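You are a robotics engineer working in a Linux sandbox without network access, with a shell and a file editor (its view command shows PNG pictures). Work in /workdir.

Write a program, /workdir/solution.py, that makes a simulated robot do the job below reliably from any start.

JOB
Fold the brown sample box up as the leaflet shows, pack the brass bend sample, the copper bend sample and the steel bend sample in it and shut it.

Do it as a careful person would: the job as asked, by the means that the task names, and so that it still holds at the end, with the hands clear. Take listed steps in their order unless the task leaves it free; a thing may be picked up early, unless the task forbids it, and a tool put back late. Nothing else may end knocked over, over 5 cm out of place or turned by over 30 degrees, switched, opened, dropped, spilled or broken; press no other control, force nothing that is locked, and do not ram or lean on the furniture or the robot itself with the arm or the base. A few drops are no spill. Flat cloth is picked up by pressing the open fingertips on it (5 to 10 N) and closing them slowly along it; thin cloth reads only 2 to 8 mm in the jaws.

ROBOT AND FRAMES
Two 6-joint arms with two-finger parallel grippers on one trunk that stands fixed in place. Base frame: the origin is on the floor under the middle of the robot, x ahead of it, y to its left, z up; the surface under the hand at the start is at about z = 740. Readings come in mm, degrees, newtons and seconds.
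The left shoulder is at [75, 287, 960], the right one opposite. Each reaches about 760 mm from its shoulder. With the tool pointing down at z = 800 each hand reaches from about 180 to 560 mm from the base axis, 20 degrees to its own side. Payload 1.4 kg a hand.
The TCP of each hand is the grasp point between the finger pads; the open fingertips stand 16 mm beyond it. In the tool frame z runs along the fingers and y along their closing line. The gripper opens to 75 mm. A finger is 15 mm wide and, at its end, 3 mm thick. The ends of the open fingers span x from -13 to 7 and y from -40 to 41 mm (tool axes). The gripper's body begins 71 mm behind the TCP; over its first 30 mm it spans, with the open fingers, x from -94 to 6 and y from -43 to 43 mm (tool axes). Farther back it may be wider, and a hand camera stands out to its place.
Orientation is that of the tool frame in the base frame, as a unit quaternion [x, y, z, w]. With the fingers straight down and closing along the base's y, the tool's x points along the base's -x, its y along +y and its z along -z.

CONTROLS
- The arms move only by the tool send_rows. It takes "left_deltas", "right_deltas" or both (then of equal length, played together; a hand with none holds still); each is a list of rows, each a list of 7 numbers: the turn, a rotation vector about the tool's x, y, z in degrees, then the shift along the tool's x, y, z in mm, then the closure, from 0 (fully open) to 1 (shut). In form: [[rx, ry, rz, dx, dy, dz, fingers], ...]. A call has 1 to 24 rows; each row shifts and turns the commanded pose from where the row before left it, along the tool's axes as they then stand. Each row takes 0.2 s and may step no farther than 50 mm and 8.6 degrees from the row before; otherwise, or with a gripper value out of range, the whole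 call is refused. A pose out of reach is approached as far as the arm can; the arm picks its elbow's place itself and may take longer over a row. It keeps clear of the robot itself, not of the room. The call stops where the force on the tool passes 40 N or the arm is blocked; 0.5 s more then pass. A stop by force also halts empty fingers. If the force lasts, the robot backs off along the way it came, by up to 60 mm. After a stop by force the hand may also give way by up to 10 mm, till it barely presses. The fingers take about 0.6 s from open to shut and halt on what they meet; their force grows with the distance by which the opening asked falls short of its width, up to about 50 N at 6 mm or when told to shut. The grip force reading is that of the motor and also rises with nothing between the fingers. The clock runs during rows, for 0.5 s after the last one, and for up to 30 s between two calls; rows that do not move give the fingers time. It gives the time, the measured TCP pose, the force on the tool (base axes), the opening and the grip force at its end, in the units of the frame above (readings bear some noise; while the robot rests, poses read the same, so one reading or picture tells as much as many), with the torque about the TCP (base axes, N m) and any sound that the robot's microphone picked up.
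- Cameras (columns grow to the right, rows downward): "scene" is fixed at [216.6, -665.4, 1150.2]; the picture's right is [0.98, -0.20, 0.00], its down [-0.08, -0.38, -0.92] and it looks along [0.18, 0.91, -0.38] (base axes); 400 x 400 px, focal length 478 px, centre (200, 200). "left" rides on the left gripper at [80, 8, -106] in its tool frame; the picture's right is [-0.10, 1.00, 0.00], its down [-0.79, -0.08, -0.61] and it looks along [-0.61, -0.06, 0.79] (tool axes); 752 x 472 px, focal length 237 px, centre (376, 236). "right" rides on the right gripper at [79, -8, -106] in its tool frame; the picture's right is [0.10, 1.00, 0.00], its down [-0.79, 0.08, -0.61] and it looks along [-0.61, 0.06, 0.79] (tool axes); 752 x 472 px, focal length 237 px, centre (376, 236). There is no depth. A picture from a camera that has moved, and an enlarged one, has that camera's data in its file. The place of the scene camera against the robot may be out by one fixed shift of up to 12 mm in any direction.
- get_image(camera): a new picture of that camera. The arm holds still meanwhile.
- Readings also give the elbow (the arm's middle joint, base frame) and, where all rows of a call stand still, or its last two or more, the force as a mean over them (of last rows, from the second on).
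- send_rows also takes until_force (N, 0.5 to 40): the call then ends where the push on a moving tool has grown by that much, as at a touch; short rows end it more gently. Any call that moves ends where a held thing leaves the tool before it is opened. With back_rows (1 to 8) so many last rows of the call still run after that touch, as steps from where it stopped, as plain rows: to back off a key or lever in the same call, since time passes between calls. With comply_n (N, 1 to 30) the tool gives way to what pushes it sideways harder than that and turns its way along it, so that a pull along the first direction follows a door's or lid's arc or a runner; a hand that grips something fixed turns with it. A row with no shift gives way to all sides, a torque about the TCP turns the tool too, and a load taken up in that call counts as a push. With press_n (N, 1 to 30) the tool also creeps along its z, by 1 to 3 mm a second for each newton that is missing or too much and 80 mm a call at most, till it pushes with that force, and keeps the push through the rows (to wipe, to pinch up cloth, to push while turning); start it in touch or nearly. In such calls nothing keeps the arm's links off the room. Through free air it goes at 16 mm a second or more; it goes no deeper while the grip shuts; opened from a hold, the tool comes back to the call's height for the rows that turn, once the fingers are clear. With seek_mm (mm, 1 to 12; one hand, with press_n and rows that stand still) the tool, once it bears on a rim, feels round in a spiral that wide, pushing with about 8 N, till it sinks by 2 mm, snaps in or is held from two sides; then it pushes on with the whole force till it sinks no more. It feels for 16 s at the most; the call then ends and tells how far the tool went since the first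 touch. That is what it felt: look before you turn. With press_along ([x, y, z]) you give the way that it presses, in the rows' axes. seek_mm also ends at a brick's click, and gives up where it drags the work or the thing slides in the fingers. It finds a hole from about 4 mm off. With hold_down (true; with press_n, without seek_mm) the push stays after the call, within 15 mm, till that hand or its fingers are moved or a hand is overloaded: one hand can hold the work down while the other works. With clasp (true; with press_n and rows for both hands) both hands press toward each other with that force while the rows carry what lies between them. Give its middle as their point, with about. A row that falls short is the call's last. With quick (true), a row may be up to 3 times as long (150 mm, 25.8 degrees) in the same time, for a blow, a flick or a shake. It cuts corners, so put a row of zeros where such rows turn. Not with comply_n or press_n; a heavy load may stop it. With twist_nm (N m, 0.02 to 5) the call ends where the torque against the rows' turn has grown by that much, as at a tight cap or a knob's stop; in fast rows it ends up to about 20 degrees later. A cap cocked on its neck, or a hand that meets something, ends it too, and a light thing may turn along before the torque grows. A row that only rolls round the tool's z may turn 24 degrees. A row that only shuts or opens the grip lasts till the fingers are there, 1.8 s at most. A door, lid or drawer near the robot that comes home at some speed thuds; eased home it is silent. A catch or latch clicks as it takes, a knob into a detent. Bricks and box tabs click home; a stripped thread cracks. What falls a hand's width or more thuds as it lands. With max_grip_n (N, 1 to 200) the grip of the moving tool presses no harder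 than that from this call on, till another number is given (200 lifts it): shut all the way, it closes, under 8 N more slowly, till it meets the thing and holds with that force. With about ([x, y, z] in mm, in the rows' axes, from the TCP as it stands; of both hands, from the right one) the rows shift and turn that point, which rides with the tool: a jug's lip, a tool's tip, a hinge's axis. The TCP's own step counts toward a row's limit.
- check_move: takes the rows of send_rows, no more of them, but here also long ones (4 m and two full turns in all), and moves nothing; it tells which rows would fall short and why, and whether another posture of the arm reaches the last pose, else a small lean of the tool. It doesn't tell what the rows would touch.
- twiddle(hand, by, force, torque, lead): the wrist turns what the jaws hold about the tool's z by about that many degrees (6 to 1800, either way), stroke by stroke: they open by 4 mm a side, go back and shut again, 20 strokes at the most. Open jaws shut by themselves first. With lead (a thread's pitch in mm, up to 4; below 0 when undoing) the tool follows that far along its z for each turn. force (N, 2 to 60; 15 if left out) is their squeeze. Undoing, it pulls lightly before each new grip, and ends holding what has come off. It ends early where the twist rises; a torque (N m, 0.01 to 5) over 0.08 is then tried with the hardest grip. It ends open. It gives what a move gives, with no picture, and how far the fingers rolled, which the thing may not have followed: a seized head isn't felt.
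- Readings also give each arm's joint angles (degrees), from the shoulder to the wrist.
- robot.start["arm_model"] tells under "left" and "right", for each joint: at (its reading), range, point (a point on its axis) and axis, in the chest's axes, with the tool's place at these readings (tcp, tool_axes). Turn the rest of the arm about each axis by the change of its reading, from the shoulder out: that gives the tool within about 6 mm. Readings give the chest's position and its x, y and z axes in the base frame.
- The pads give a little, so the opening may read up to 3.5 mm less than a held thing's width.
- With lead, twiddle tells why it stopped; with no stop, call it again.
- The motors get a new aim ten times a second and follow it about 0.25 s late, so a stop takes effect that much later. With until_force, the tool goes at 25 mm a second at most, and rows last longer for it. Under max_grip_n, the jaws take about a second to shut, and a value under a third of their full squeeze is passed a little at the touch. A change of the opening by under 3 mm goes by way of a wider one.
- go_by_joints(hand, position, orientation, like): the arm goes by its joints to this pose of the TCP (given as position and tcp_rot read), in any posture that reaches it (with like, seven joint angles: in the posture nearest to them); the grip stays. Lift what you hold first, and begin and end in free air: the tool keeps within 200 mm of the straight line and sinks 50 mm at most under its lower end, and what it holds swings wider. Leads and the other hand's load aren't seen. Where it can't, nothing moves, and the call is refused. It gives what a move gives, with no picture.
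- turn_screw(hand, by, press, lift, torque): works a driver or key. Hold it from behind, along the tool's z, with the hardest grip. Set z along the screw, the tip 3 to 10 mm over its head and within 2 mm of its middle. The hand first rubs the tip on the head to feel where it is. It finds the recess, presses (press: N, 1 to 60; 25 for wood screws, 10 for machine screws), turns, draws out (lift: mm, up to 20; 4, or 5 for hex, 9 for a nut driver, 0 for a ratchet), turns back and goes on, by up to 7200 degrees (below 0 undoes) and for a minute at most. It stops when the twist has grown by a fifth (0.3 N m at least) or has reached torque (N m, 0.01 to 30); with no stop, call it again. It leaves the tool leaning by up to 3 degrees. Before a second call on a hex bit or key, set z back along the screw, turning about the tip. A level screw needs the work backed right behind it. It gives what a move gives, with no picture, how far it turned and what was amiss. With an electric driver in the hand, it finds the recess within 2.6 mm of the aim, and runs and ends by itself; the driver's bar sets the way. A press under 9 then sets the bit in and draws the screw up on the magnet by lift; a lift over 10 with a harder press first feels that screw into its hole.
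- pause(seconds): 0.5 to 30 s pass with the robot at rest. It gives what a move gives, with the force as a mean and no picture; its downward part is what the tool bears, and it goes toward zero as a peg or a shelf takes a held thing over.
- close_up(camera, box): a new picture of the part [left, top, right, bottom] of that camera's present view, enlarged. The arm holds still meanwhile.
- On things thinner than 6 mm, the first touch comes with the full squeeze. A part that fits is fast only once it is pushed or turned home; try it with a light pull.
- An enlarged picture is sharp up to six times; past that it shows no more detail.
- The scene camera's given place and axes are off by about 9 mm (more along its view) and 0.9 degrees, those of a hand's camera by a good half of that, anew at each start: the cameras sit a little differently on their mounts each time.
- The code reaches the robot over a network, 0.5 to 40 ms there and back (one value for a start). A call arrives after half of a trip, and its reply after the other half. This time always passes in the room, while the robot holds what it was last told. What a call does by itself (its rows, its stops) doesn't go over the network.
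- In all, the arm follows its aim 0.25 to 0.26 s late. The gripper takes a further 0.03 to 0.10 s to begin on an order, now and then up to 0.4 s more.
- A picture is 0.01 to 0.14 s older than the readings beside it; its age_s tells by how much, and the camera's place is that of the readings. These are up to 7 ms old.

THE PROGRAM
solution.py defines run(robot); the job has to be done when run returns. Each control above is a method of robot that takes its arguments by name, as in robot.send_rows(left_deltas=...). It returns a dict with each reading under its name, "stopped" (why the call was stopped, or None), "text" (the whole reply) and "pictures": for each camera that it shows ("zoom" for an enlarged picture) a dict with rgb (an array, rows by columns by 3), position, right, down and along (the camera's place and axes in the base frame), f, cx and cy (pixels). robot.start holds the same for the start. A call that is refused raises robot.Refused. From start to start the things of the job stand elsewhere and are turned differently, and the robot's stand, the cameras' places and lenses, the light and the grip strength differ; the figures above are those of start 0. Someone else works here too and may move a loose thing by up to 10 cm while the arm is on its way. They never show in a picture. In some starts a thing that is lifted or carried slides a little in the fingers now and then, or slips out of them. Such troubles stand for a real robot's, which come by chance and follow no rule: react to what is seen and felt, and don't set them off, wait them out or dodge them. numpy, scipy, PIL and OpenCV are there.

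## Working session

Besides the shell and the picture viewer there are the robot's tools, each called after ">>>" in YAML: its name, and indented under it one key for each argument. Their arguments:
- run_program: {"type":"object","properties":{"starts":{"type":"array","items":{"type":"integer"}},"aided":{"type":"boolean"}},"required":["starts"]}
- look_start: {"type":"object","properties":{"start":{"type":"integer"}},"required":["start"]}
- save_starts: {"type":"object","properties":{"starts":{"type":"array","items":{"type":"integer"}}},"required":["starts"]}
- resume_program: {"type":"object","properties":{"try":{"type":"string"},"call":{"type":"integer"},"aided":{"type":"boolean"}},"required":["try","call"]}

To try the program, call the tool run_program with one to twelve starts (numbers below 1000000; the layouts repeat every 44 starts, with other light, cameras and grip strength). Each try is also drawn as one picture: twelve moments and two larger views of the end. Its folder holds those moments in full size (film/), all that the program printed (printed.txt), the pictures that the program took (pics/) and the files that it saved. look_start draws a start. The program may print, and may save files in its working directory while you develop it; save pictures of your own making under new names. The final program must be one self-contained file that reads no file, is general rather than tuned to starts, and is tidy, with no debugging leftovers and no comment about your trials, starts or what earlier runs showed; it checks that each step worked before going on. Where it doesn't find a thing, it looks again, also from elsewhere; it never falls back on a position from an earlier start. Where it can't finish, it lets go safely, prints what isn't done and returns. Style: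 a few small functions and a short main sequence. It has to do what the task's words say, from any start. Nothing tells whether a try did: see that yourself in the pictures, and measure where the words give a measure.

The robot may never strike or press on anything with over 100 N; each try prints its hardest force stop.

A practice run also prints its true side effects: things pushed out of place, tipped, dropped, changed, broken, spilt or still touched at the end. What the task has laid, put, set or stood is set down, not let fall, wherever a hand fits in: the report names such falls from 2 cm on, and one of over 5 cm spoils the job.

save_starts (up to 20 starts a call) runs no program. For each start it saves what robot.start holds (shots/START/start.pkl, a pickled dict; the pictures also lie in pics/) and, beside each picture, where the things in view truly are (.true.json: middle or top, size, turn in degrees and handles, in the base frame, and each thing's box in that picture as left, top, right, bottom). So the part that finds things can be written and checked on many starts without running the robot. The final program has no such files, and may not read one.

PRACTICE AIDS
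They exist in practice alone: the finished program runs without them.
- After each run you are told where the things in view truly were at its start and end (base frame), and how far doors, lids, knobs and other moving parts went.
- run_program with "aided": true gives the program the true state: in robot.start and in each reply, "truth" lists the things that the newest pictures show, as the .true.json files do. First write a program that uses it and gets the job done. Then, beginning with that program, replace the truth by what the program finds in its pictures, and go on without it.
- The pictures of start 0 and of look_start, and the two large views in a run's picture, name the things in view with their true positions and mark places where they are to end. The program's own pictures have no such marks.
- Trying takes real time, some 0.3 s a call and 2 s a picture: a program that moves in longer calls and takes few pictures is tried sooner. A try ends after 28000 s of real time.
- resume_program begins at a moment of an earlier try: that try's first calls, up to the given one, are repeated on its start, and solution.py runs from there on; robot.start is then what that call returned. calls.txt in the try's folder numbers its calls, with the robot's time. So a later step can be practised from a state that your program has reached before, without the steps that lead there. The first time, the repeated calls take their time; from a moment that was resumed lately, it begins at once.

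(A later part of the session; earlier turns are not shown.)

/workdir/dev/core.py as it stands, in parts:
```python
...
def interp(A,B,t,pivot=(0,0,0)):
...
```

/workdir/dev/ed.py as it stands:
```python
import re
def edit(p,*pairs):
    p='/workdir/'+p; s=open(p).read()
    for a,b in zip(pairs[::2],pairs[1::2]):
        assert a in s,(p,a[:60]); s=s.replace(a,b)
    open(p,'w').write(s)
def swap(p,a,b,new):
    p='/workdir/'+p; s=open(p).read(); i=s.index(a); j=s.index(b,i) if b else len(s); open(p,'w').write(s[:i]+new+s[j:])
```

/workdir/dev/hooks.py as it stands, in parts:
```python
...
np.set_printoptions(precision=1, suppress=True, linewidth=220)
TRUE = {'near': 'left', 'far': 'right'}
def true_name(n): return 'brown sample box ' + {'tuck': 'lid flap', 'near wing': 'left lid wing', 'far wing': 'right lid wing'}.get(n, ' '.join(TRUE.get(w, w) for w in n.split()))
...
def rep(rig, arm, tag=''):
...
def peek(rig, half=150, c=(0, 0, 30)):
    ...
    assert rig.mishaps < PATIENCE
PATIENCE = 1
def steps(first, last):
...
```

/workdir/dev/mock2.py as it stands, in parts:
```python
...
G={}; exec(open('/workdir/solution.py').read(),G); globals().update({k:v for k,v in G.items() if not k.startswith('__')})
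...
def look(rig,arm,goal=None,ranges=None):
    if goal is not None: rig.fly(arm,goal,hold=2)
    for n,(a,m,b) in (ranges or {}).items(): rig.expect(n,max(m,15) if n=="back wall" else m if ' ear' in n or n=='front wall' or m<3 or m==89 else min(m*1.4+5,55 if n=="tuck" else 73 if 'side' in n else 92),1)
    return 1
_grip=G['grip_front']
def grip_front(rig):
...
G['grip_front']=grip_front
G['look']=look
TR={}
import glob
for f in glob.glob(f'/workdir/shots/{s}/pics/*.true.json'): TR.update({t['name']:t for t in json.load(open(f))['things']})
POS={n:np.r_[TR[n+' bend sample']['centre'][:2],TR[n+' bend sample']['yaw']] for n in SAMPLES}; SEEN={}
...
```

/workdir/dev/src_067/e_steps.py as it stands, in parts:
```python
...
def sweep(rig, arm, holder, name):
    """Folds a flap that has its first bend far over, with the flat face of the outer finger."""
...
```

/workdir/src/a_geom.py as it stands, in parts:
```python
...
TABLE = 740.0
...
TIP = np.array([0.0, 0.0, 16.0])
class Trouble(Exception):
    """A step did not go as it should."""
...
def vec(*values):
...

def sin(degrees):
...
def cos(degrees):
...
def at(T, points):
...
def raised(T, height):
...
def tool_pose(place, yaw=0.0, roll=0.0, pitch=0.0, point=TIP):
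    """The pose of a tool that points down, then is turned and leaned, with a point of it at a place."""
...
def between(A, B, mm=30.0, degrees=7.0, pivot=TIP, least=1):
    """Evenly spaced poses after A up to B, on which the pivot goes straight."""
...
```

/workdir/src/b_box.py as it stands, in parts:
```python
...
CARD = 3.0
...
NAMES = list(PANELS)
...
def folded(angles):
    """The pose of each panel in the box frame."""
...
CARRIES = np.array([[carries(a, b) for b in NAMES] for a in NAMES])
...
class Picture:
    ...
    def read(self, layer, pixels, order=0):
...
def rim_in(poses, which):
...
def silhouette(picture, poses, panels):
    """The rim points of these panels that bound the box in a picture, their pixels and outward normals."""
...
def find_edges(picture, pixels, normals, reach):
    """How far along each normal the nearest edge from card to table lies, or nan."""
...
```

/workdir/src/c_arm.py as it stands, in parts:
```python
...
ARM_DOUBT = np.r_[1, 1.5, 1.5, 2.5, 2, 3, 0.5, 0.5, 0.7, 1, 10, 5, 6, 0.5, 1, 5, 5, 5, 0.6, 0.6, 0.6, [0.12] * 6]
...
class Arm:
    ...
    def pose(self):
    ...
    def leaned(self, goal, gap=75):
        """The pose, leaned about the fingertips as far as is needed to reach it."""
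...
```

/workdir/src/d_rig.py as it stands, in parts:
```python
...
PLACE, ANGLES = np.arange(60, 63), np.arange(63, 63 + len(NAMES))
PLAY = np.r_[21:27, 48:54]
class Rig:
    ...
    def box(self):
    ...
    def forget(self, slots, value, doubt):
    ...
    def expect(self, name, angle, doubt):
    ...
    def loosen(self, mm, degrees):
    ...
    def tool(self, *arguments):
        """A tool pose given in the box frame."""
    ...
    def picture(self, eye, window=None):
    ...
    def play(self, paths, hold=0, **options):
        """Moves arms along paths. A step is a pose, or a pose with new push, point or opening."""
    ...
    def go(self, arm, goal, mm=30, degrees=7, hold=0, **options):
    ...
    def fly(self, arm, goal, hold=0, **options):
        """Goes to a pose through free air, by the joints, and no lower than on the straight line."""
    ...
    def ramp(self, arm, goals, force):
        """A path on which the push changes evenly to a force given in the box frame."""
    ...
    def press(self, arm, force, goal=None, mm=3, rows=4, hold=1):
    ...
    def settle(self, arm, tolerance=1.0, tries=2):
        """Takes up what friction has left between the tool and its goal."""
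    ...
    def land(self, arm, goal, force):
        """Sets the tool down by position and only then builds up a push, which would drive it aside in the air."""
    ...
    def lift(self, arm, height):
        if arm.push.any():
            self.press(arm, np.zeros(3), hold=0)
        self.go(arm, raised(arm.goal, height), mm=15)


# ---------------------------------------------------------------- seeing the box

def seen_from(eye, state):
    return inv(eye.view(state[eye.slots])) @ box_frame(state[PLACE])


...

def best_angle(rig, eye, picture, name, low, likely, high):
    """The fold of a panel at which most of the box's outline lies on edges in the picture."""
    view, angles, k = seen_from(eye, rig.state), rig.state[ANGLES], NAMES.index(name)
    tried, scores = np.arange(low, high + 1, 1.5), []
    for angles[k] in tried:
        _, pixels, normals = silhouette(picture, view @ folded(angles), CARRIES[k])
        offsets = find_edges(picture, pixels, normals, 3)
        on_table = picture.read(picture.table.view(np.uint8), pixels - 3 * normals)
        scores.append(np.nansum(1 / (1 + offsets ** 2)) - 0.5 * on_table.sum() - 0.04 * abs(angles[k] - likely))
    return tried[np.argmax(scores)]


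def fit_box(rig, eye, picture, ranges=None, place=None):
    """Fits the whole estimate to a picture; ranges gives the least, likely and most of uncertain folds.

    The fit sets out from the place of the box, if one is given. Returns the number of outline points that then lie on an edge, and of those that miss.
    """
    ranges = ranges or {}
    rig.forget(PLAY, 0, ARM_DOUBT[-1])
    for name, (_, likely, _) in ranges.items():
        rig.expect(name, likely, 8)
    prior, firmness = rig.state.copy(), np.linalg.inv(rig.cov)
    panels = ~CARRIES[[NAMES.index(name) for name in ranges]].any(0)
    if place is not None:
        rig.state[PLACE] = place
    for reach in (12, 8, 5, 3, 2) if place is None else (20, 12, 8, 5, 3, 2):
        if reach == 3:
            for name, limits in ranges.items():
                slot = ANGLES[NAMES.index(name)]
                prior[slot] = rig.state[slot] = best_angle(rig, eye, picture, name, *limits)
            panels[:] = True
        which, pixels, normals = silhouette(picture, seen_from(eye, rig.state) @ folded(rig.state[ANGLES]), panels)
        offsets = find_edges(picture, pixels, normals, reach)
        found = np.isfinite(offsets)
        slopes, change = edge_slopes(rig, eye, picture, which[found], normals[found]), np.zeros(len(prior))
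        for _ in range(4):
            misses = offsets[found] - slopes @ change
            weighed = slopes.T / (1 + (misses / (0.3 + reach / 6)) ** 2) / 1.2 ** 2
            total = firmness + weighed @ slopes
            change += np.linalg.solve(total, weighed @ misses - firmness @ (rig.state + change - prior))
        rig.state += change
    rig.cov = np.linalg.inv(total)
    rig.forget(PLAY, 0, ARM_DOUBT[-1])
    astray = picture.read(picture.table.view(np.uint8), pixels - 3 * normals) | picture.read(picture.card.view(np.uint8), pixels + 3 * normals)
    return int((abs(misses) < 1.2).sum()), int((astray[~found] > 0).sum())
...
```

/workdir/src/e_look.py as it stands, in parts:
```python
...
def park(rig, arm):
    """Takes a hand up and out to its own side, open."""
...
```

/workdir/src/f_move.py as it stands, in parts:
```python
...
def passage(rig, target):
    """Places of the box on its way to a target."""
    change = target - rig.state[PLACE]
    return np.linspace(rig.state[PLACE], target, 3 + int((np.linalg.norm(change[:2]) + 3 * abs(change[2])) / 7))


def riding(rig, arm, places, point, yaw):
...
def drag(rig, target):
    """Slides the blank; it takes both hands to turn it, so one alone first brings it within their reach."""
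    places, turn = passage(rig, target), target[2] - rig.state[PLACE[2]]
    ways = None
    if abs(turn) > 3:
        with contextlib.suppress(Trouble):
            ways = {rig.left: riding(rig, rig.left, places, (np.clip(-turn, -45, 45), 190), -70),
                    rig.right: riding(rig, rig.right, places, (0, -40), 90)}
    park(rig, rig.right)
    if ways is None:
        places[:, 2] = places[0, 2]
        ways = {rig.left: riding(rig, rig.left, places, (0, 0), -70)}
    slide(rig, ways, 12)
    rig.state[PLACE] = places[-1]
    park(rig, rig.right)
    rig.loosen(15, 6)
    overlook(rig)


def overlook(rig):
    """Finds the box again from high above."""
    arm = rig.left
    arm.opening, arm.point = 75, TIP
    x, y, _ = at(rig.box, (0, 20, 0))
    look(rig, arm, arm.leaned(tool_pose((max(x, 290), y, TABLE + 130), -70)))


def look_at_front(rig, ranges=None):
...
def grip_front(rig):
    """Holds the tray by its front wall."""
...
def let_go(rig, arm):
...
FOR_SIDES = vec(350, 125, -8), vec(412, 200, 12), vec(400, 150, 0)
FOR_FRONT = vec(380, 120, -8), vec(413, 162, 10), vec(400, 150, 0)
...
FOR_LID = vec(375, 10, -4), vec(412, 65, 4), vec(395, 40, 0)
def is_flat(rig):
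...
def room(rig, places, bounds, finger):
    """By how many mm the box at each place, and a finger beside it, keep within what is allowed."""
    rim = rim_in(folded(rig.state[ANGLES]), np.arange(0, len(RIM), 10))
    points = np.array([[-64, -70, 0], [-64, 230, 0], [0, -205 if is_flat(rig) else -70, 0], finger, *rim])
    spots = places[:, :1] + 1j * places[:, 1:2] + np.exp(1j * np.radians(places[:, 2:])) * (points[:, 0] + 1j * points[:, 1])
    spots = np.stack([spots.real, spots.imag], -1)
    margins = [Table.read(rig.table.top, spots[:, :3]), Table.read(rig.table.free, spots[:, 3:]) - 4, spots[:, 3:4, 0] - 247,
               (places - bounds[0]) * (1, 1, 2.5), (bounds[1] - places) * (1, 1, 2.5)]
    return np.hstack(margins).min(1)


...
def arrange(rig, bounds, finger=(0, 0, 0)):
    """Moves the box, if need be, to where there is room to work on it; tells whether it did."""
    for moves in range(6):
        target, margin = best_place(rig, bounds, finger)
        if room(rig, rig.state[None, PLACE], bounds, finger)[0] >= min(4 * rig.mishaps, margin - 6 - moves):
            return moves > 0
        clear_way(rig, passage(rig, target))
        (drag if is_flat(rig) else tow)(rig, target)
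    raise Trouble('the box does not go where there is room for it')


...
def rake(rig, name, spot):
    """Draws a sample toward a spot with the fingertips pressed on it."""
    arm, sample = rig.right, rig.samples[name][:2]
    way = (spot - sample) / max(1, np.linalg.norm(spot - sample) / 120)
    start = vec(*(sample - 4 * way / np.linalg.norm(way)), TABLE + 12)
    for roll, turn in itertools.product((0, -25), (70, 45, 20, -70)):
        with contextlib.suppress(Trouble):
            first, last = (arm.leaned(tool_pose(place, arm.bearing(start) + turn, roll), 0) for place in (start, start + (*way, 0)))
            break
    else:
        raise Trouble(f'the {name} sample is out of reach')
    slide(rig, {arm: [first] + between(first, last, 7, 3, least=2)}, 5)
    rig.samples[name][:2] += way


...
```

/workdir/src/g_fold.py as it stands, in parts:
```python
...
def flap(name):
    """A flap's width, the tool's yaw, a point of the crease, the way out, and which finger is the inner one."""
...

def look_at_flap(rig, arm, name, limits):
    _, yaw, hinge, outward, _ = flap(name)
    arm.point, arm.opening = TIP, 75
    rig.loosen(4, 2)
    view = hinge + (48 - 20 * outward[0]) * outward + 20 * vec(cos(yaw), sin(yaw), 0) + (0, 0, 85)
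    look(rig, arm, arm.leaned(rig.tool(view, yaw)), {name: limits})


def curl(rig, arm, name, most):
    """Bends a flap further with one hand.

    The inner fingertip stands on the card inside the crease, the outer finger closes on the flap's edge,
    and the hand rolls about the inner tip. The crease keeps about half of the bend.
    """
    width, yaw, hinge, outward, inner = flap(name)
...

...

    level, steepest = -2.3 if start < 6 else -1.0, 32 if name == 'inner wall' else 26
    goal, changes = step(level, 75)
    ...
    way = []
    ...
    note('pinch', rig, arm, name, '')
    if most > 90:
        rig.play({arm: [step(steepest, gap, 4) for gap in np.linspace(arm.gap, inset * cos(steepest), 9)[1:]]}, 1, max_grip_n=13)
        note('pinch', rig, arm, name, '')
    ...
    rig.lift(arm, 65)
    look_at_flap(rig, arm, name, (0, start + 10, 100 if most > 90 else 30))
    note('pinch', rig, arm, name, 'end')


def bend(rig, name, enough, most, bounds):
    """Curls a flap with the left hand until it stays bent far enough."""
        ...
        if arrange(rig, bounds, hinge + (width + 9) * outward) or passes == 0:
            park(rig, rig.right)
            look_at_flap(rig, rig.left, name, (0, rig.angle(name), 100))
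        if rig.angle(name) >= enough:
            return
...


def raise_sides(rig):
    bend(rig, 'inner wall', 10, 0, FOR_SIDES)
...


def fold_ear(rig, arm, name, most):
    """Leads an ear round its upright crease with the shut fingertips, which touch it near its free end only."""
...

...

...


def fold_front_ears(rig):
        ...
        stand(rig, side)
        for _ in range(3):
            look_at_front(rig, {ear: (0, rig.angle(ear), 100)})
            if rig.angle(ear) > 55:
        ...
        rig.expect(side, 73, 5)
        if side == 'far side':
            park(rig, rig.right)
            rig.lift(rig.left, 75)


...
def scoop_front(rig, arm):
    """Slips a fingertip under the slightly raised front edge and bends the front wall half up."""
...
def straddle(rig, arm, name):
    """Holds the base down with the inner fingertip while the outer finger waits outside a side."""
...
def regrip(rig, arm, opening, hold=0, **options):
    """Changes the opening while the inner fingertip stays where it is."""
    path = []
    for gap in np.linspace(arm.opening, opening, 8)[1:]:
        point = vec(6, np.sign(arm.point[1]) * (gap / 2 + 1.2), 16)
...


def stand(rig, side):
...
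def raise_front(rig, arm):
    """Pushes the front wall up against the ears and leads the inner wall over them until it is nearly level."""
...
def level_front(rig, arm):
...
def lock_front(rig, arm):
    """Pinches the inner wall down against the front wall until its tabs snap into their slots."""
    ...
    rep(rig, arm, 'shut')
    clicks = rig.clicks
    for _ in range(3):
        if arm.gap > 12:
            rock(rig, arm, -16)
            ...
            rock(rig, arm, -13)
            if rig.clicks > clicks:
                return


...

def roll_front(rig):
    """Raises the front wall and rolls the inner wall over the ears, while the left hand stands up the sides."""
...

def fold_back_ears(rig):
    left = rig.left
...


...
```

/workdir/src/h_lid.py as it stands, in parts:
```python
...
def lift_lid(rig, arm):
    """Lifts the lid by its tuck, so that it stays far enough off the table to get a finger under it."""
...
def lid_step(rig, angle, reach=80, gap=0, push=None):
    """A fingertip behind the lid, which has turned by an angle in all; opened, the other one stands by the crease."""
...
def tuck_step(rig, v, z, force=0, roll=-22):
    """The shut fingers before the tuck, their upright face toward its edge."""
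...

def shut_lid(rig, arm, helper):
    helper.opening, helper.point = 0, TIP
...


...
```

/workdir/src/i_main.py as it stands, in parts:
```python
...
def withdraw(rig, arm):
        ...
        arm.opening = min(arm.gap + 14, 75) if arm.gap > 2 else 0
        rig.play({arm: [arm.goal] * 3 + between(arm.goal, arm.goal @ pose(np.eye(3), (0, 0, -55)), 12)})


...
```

```bash
cd /workdir; cat > /tmp/e.py <<'E'
exec(open('dev/ed.py').read())
# grouped ranges
swap('src/d_rig.py',"def best_angle(","    rig.forget(PLAY, 0, ARM_DOUBT[-1])\n    for name",'''def best_angle(rig, eye, picture, panels, low, likely, high):
    """The fold of some panels at which most of the box's outline lies on edges in the picture."""
    view, angles = seen_from(eye, rig.state), rig.state[ANGLES]
    tried, scores = np.arange(low, high + 1, 1.5), []
    for angle in tried:
        angles[panels] = angle
        _, pixels, normals = silhouette(picture, view @ folded(angles), CARRIES[panels].any(0))
        offsets = find_edges(picture, pixels, normals, 3)
        on_table = picture.read(picture.table.view(np.uint8), pixels - 3 * normals)
        scores.append(np.nansum(1 / (1 + offsets ** 2)) - 0.5 * on_table.sum() - 0.04 * abs(angle - likely))
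    return tried[np.argmax(scores)]


def fit_box(rig, eye, picture, ranges=None, place=None):
    """Fits the whole estimate to a picture, setting out from a place of the box if one is given.

    ranges gives the least, likely and most of uncertain folds, by a name or by the names of folds that go alike.
    Returns the number of outline points that then lie on an edge, and of those that miss.
    """
    ranges = [([NAMES.index(name) for name in np.atleast_1d(names)], limits) for names, limits in (ranges or {}).items()]
''')
edit('src/d_rig.py',"""    for name, (_, likely, _) in ranges.items():
        rig.expect(name, likely, 8)
""","""    for unsure, (_, likely, _) in ranges:
        rig.forget(ANGLES[unsure], likely, 8)
""","~CARRIES[[NAMES.index(name) for name in ranges]].any(0)","~CARRIES[[k for unsure, _ in ranges for k in unsure]].any(0)",
"""            for name, limits in ranges.items():
                slot = ANGLES[NAMES.index(name)]
                prior[slot] = rig.state[slot] = best_angle(rig, eye, picture, name, *limits)
""","""            for unsure, limits in ranges:
                prior[ANGLES[unsure]] = rig.state[ANGLES[unsure]] = best_angle(rig, eye, picture, unsure, *limits)
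""",
'''        self.go(arm, raised(arm.goal, height), mm=15)
''','''        self.go(arm, raised(arm.goal, height), mm=15)

    def back_out(self, arm, length):
        """Draws the fingers back along their length."""
        if arm.push.any():
            self.press(arm, np.zeros(3), hold=0)
        self.go(arm, arm.goal @ pose(np.eye(3), (0, 0, -length)), mm=15)
''')
edit('src/f_move.py',"itertools.product((0, -25), (70","itertools.product((0, -32), (70",
"""    places, turn = passage(rig, target), target[2] - rig.state[PLACE[2]]
""","""    change = target - rig.state[PLACE]
    turn = change[2]
    places = passage(rig, target + change * (0.1, 0.1, 0) + (0, 0, 4 * np.sign(turn)))
""",
"    rig.state[PLACE] = places[-1]\n","    rig.state[PLACE] = places[-3]\n",
"""    x, y, _ = at(rig.box, (0, 20, 0))
    look(rig, arm, arm.leaned(tool_pose((max(x, 290), y, TABLE + 130), -70)))""",
"""    x, y, _ = at(rig.box, (0, 20, 0))
    top = rim_in(folded(rig.state[ANGLES]), slice(None))[:, 2].max()
    look(rig, arm, arm.leaned(tool_pose((max(x, 290), y, TABLE + max(130, top + 50)), -70)))""",
"[[-64, -70, 0], [-64, 230, 0], [0,","[[-64, -70, 0], [-64, np.clip(finger[1], 70, 240), 0], [0,")
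swap('src/g_fold.py',"def look_at_flap(","def curl(",'''def look_at_flap(rig, arm, name, limits):
    """Measures a flap's fold from where its edge shows against the table: from outside, and from inside once it is steep."""
    _, yaw, hinge, outward, _ = flap(name)
    arm.point, arm.opening = TIP, 75
    rig.loosen(8, 3)
    for away in (48 - 20 * outward[0], -45):
        view = hinge + away * outward + 20 * vec(cos(yaw), sin(yaw), 0) + (0, 0, 85)
        look(rig, arm, arm.leaned(rig.tool(view, yaw)), {name: limits})
        if rig.angle(name) < 62:
            return
        limits = 50, rig.angle(name), 100


''')
edit('src/g_fold.py',"32 if name == 'inner wall' else 26","32 if name in ('inner wall', 'far wing') else 26",
"    if most > 90:\n","    if most > 90 and steepest + math.degrees(math.asin(rise / width)) > 68:\n",
"(0, start + 10, 100 if most > 90 else 30)","(0, start + 10, 100 if most > 90 else 40)")
swap('src/g_fold.py',"def raise_sides(","def fold_ear(",'''def sweep(rig, name):
    """Folds a side that has its first bend far over with the flat of one finger, while the other hand holds the base down."""
    arm, holder = rig.left, rig.right
    width, yaw, hinge, outward, inner = flap(name)

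    def step(angle, share=1.0, away=0.0):
        if angle < 90:
            out = width * cos(angle) + 1.5 * sin(angle)
            up = max(1, 1.5 + width * sin(angle) - np.interp(angle, [12, 40, 90], [11, 16, 11]))
            force = -outward * np.interp(angle, [40, 70, 90], [8.5, 6, 5.6]) + (0, 0, np.interp(angle, [12, 25, 35], [0, 1.2, 0]))
        else:
            out, up = (width - 10.4) * cos(angle) + 1.5 * sin(angle), 1.5 + (width - 10.4) * sin(angle) - 1.5 * cos(angle)
            force = 5.6 * (-outward * sin(angle) + (0, 0, cos(angle)))
        goal = rig.tool(hinge + outward * (out + away) + (0, 25, up), yaw, -3 * inner, -15, (0, -inner * 37.5, 16))
        return goal, dict(push=rig.box[:3, :3] @ force * share)

    def brace(rows, force):
        return rig.ramp(holder, [holder.goal] * rows, force * outward + (0, 0, -16))

    park(rig, arm)
    holder.opening, holder.point = 0, TIP
    goal = rig.tool((-5, -45, CARD), 0, -30, -5)
    rig.fly(holder, raised(goal, 85), max_grip_n=20)
    rig.land(holder, goal, (0, 0, -16))
    arm.opening, arm.point = 75, vec(0, -inner * 37.5, 16)
    rig.loosen(3, 2)
    look(rig, arm, raised(step(rig.angle(name), away=12)[0], 70))
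    start = rig.angle(name)
    rig.go(arm, raised(step(start, away=10)[0], 12), mm=15, hold=1)
    rig.go(arm, step(start, away=10)[0], mm=4, hold=1)
    rig.settle(arm, 1.5)
    rig.play({arm: [step(start, share, 10 * max(1 - 2 * share, 0)) for share in np.linspace(0, 1, 7)[1:]], holder: brace(6, 5.5 + 1.5 * outward[0])})
    rig.play({arm: [step(angle) for angle in np.linspace(start, 65, 11)[1:]]}, 1)
    rep(rig, arm, 'half')
    rig.loosen(10, 4)
    look(rig, arm, ranges={name: (0, 65, 95)})
    reached = rig.angle(name)
    if reached > 40:
        rig.play({arm: [step(angle) for angle in np.linspace(reached, 145, 15)[1:]], holder: brace(14, 3.5 + 1.5 * outward[0])}, 1)
        reached = 145
    rep(rig, arm, 'over')
    back = [step(reached - angle, max(0, 1 - angle / 45), 0.08 * angle) for angle in np.linspace(0, 0.6 * reached, 11)[1:]]
    rig.play({arm: back, holder: brace(10, 0)})
    rig.expect(name, reached / 2, 8)
    rig.lift(arm, 55)
    rig.back_out(holder, 60)
    park(rig, holder)
    look_at_flap(rig, arm, name, (0, reached / 2, 90))


def raise_sides(rig):
    """Folds both sides up; first, while a hand fits there, it gives the front edge the slight bend that lets a finger under it."""
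    bend(rig, 'inner wall', 10, 0, FOR_SIDES)
    for name in ('far side', 'near side'):
        for enough in (10, 15, 18, 20):
            if rig.angle(name) < 64:
                bend(rig, name, enough, 0, FOR_SIDES)
                sweep(rig, name)
        if rig.angle(name) < 64:
            raise Trouble(f'the {name} does not stay up')


''')
edit('src/g_fold.py',"""        if side == 'far side':
            park(rig, rig.right)
            rig.lift(rig.left, 75)
""","""        park(rig, rig.right)
        rig.lift(rig.left, 75)
""",
"""    path = []
    for angle in np.linspace(172, 270, 13)[1:]:""","""    path, clicks = [], rig.clicks
    for angle in np.linspace(172, 270, 13)[1:]:""",
"""    clicks = rig.clicks
    for _ in range(3):
        if arm.gap > 12:""","""    for _ in range(3):
        if arm.gap > 12:""",
"""            if rig.clicks > clicks:
                return
""","""            if rig.clicks > clicks + 1:
                break
    return arm.gap < 12
""")
swap('src/g_fold.py',"def roll_front(","def fold_back_ears(",'''def expect_front(rig, wall, top, inner, doubt):
    for name, angle in zip(('front wall', 'wall top', 'inner wall'), (wall, top, inner)):
        rig.expect(name, angle, doubt)


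def roll_over(rig):
    """Raises the front wall and rolls the inner wall over the ears, while the left hand stands up the sides."""
    left, right = rig.left, rig.right
    arrange(rig, FOR_FRONT)
    look_at_flap(rig, left, 'near side', (40, 70, 95))
    straddle(rig, left, 'near side')
    for _ in range(4):
        look_at_front(rig, {'front wall': (0, rig.angle('front wall'), 70)})
        if rig.angle('front wall') > 17:
            break
        scoop_front(rig, right)
        rig.expect('front wall', 30, 8)
    else:
        raise Trouble('the front wall does not come up')
    raise_front(rig, right)
    stand(rig, 'near side')
    expect_front(rig, 48, 25, 18, 8)
    level_front(rig, right)
    regrip(rig, left, 52)
    rig.lift(left, 75)
    straddle(rig, left, 'far side')
    stand(rig, 'far side')
    expect_front(rig, 48, 50, 40, 8)
    if lock_front(rig, right):
        expect_front(rig, 90, 77, 103, 1.5)
        for ear in ('near front ear', 'far front ear'):
            rig.expect(ear, 90, 1.5)
    let_go(rig, right)
    park(rig, right)
    regrip(rig, left, 52)
    rig.lift(left, 75)


def roll_front(rig):
    """Closes the front of the tray, and checks that it holds itself and both sides upright."""
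    if is_flat(rig):
        roll_over(rig)
    rig.loosen(8, 4)
    rig.left.opening, rig.left.point = 75, TIP
    walls = 'near side', 'far side', 'front wall'
    look(rig, rig.left, rig.tool((0, 20, 110), -90, 0, 0), {name: (40, 89, 92) for name in walls})
    rep(rig, rig.left, 'rolled %.0f %.0f %.0f' % tuple(map(rig.angle, walls)))
    if rig.angle('front wall') < 75:
        expect_front(rig, rig.angle('front wall'), 50, 50, 8)
    if min(map(rig.angle, walls)) < 80:
        raise Trouble('the front wall does not hold the sides')
    for name in walls:
        rig.expect(name, 89.5, 1)


''')
swap('src/h_lid.py',"def shut_lid(",None,'''def look_at_lid(rig):
    """Measures the two folds of the lid; once both have been bent, they spring back alike."""
    rig.left.opening, rig.left.point = 75, TIP
    rig.loosen(4, 2)
    ranges = {('back wall', 'lid'): (25, 75, 94)} if rig.angle('lid') > 20 else {'back wall': (0, rig.angle('back wall'), 60)}
    look(rig, rig.left, rig.tool((-60, 200, 235), 0, 0, 10), ranges)
    rep(rig, rig.left, 'lid %.0f %.0f' % (rig.angle('back wall'), rig.angle('lid')))


def shut_lid(rig, arm, helper):
    """Swings the back wall up and the lid over, while the helper holds the tray down by its front wall."""
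    helper.opening, helper.point = 0, TIP
    goal = rig.tool((0, -80, 55), 0, -45, -10)
    rig.fly(helper, raised(goal, 30), max_grip_n=30)
    rig.land(helper, goal, (0, 3, -13))
    look_at_lid(rig)
    arm.opening = 0
    start = rig.angle('back wall') - 8
    if rig.angle('lid') > 20:
        way = [(angle, 80) for angle in np.linspace(58, 90, 7)]
    else:
        way = [(start, reach) for reach in (215, 195, 175, 155)]
        way += [(angle, np.interp(angle, [50, 90], [138, 80])) for angle in np.linspace(start, 90, 13)]
    rig.fly(arm, raised(lid_step(rig, *way[0])[0], 70))
    rig.go(arm, lid_step(rig, *way[0])[0], mm=15)
    rig.play({arm: [lid_step(rig, *place) for place in way]})
    rep(rig, arm, 'up')
    for name in ('back wall', 'lid'):
        rig.expect(name, 50, 8)
    rig.play({arm: [lid_step(rig, angle, 78, np.interp(angle, [100, 140], [0, 69])) for angle in np.linspace(90, 150, 15)[1:]]}, 1)
    rep(rig, arm, 'over')
    rig.play({arm: [lid_step(rig, 150, 78, 69, ((0, -1, -force), 190 / force)) for force in np.linspace(3, 6, 4)]}, 1)
    rep(rig, arm, 'palm')
    guide_tuck(rig, arm, helper)


def guide_tuck(rig, arm, helper):
    """Brings the lid down, while the helper's upright finger bends the tuck in behind the front wall."""
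    rig.lift(helper, 8)
    rig.go(helper, tuck_step(rig, -122, 68, roll=-45)[0])
    rig.go(helper, tuck_step(rig, -112, 74)[0], hold=1)
    rep(rig, helper, 'before'); peek(rig)
    way = [(150 + 3 * t, -112 + 39 * t, 74 - 6 * t, np.clip(9 * t - 2.5, 0, 5.5)) for t in np.linspace(0, 1, 11)[1:]]
    way += [(153 + 15 * t, -73, max(61, 68 - 20 * t), 5.5 - 1.5 * t) for t in np.linspace(0, 1, 11)[1:]]
    for part in np.split(np.array(way), 4):
        rig.play({arm: [lid_step(rig, angle, 78, 69, ((0, -1 - 0.5 * force, -6 - force), (190 + 37 * force) / (6 + force))) for angle, _, _, force in part],
                  helper: [tuck_step(rig, *row[1:]) for row in part]}, 1)
        rep(rig, helper, 'down')
    peek(rig)
    rig.play({arm: [lid_step(rig, 168 + 13 * t, 78, 69, ((0, 3 * t - 3, -10 - 5 * t), 36 + 24 * t)) for t in np.linspace(0, 1, 9)[1:]],
              helper: [tuck_step(rig, -73 - 25 * t, 61 + 6 * t, max(0, 4 - 16 * t)) for t in np.linspace(0, 1, 9)[1:]]}, 1)
    rep(rig, arm, 'pressed'); peek(rig)
    rig.back_out(helper, 50)
    rig.go(helper, raised(rig.tool((0, -190, 90), 0, -22, -10), 0))
    rig.lift(arm, 60)
    rep(rig, arm, 'free')
    park(rig, arm)


def shut_box(rig):
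    left, right = rig.left, rig.right
    for _ in range(6):
        look_at_lid(rig)
        if rig.angle('back wall') + rig.angle('lid') > 172:
            return
        if arrange(rig, FOR_LID):
            continue
        look_at_front(rig)
        if rig.angle('back wall') > 13:
            shut_lid(rig, left, right)
        else:
            grip_front(rig)
            rig.press(right, (0, 0, -6))
            rig.loosen(3, 2)
            look(rig, left, rig.tool((-30, 250, 110)))
            lift_lid(rig, left)
            let_go(rig, right)
            rig.expect('back wall', 20, 8)
    raise Trouble('the lid does not stay shut')
''')
edit('src/h_lid.py',"rig.go(helper, raised(rig.tool((0, -190, 90), 0, -22, -10), 0))","rig.go(helper, tuck_step(rig, -190, 110)[0])")
edit('src/i_main.py',"""        rig.play({arm: [arm.goal] * 3 + between(arm.goal, arm.goal @ pose(np.eye(3), (0, 0, -55)), 12)})
""","""        rig.play({arm: [arm.goal] * 3})
        rig.back_out(arm, 55)
""","range(4):\n        try","range(6):\n        try")
edit('dev/mock2.py',"""    for n,(a,m,b) in (ranges or {}).items(): rig.expect(n,max(m,15) if n=="back wall" else m if""","""    for n,(a,m,b) in (ranges or {}).items():
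      if isinstance(n,tuple): [rig.expect(k,90,1) for k in n]
      else: rig.expect(n,m if n=="back wall" or m>=64 else m if""",
"G['look']=look\n","G['look']=look\n_lock=G['lock_front']\nG['lock_front']=lambda *a:(_lock(*a),True)[1]\n")
edit('dev/hooks.py',"PATIENCE = 1","PATIENCE = 2")
E
python3 /tmp/e.py; for s in 17 14 10; do sh dev/mk2 y2 $s 22; done
```

```text
53 rake copper [ 211.  -69. -111.] [ 264. -152.]
135 drag [278. 231.  -9.] > [354. 145.   0.] = [355. 144.   3.] [0. 0. 0.]
269 drag [355. 144.   3.] > [386. 145.   4.] = [382. 145.   3.] [0. 0. 0.]
525 tow [382. 145.   3.] > [377.  40.   4.] = [377.  40.   4.]
755 tow [377.  40.   4.] > [393.  35.   0.] = [393.  35.   0.]
shut_box: the left hand cannot reach
   at 871 shut_box:1686>look_at_lid:1629>look:32>fly:542>head_for:393 [393.  35.   0.] 
shut_box: the left hand cannot reach
   at 877 shut_box:1686>look_at_lid:1629>look:32>fly:542>head_for:393 [393.  35.   0.] 
shut_box: the left hand cannot reach
   at 886 shut_box:1686>look_at_lid:1629>look:32>fly:542>head_for:393 [393.  35.   0.] 
GAVE UP 
time 885.6999999999996
attempt>fold_back_ears>fold_ear arms 13
attempt>pack_samples>pack body right 11
attempt>recover>withdraw>back_out J4 left 7
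attempt>recover>park J4 left 3
104 drag [314. 123.   1.] > [398. 145.   0.] = [396. 144.   1.] [0. 0. 0.]
423 tow [396. 144.   1.] > [393.  40.   0.] = [393.  40.   0.]
time 812.7000000000004
attempt>survey>park J4 left 5
attempt>survey>calibrate>look J4 left 5
attempt>fold_back_ears>fold_ear arms 16
attempt>shut_box>look_at_lid>look J4 left 1
attempt>shut_box>look_at_front>look J4 left 1
attempt>shut_box>grip_front>grip_front J4 left 1
attempt>shut_box>grip_front>grip_front>set_opening J4 left 1
attempt>shut_box J4 left 1
attempt>shut_box>look J4 left 1
attempt>shut_box>shut_lid J4 left 1
attempt>shut_box>shut_lid>look_at_lid>look J4 left 1
88 drag [423. 274.  -7.] > [398. 145.   0.] = [398. 143.  -7.] [0. 0. 0.]
409 tow [398. 143.  -7.] > [393.  40.   0.] = [393.  40.   0.]
480 rake brass [ 592.   27. -100.] [544. -56.]
521 rake steel [ 627.  -51. -106.] [544. -56.]
shut_box: the left hand cannot reach
   at 755 shut_box:1686>look_at_lid:1629>look:32>fly:542>head_for:393 [393.  40.   0.] 
shut_box: the left hand cannot reach
   at 762 shut_box:1686>look_at_lid:1629>look:32>fly:542>head_for:393 [393.  40.   0.] 
shut_box: the left hand cannot reach
   at 770 shut_box:1686>look_at_lid:1629>look:32>fly:542>head_for:393 [393.  40.   0.] 
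GAVE UP 
time 769.7000000000006
attempt>recover>withdraw>back_out J4 left 2
attempt>recover>park J4 left 1
```

```bash
cd /workdir; cat > /tmp/e.py <<'E'
exec(open('dev/ed.py').read())
edit('src/h_lid.py',"rig.tool((-60, 200, 235), 0, 0, 10)","rig.left.leaned(rig.tool((-10, 200, 235), 0, 0, -15))")
edit('src/f_move.py',"places[-3]\n","places[-2]\n")
E
python3 /tmp/e.py; for s in 10; do sh dev/mk2 y2 $s 22; done; echo "def run(robot): guarded(begin(robot, '070_start10/crease_lid'), job)
def job(rig): rig.carried = None; steps(7, 7)(rig)" > dev/y4.py; sh dev/mk2 y4
```

```text
88 drag [423. 274.  -7.] > [398. 145.   0.] = [397. 137.  -7.] [0. 0. 0.]
407 tow [397. 137.  -7.] > [393.  40.   0.] = [393.  40.   0.]
478 rake brass [ 592.   27. -100.] [544. -56.]
519 rake steel [ 627.  -51. -106.] [544. -56.]
time 828.9000000000007
attempt>raise_sides>bend>look_at_flap>look J4 left 7
attempt>raise_sides>bend>curl J4 left 7
attempt>raise_sides>bend>curl>look_at_flap>look J4 left 7
attempt>raise_sides>sweep>park J4 left 7
attempt>raise_sides>sweep>look_at_flap>look J4 left 6
attempt>fold_front_ears>look_at_flap>look J4 left 7
```

```bash
cd /workdir; cat > /tmp/e.py <<'E'
exec(open('dev/ed.py').read())
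edit('dev/hooks.py',"TRUE = {","_print = print\ndef print(*a):\n    with open('out.txt', 'a') as f: _print(*a, file=f)\nTRUE = {")
E
python3 /tmp/e.py; sh dev/mk2 y2
```

```text
(no output)
```

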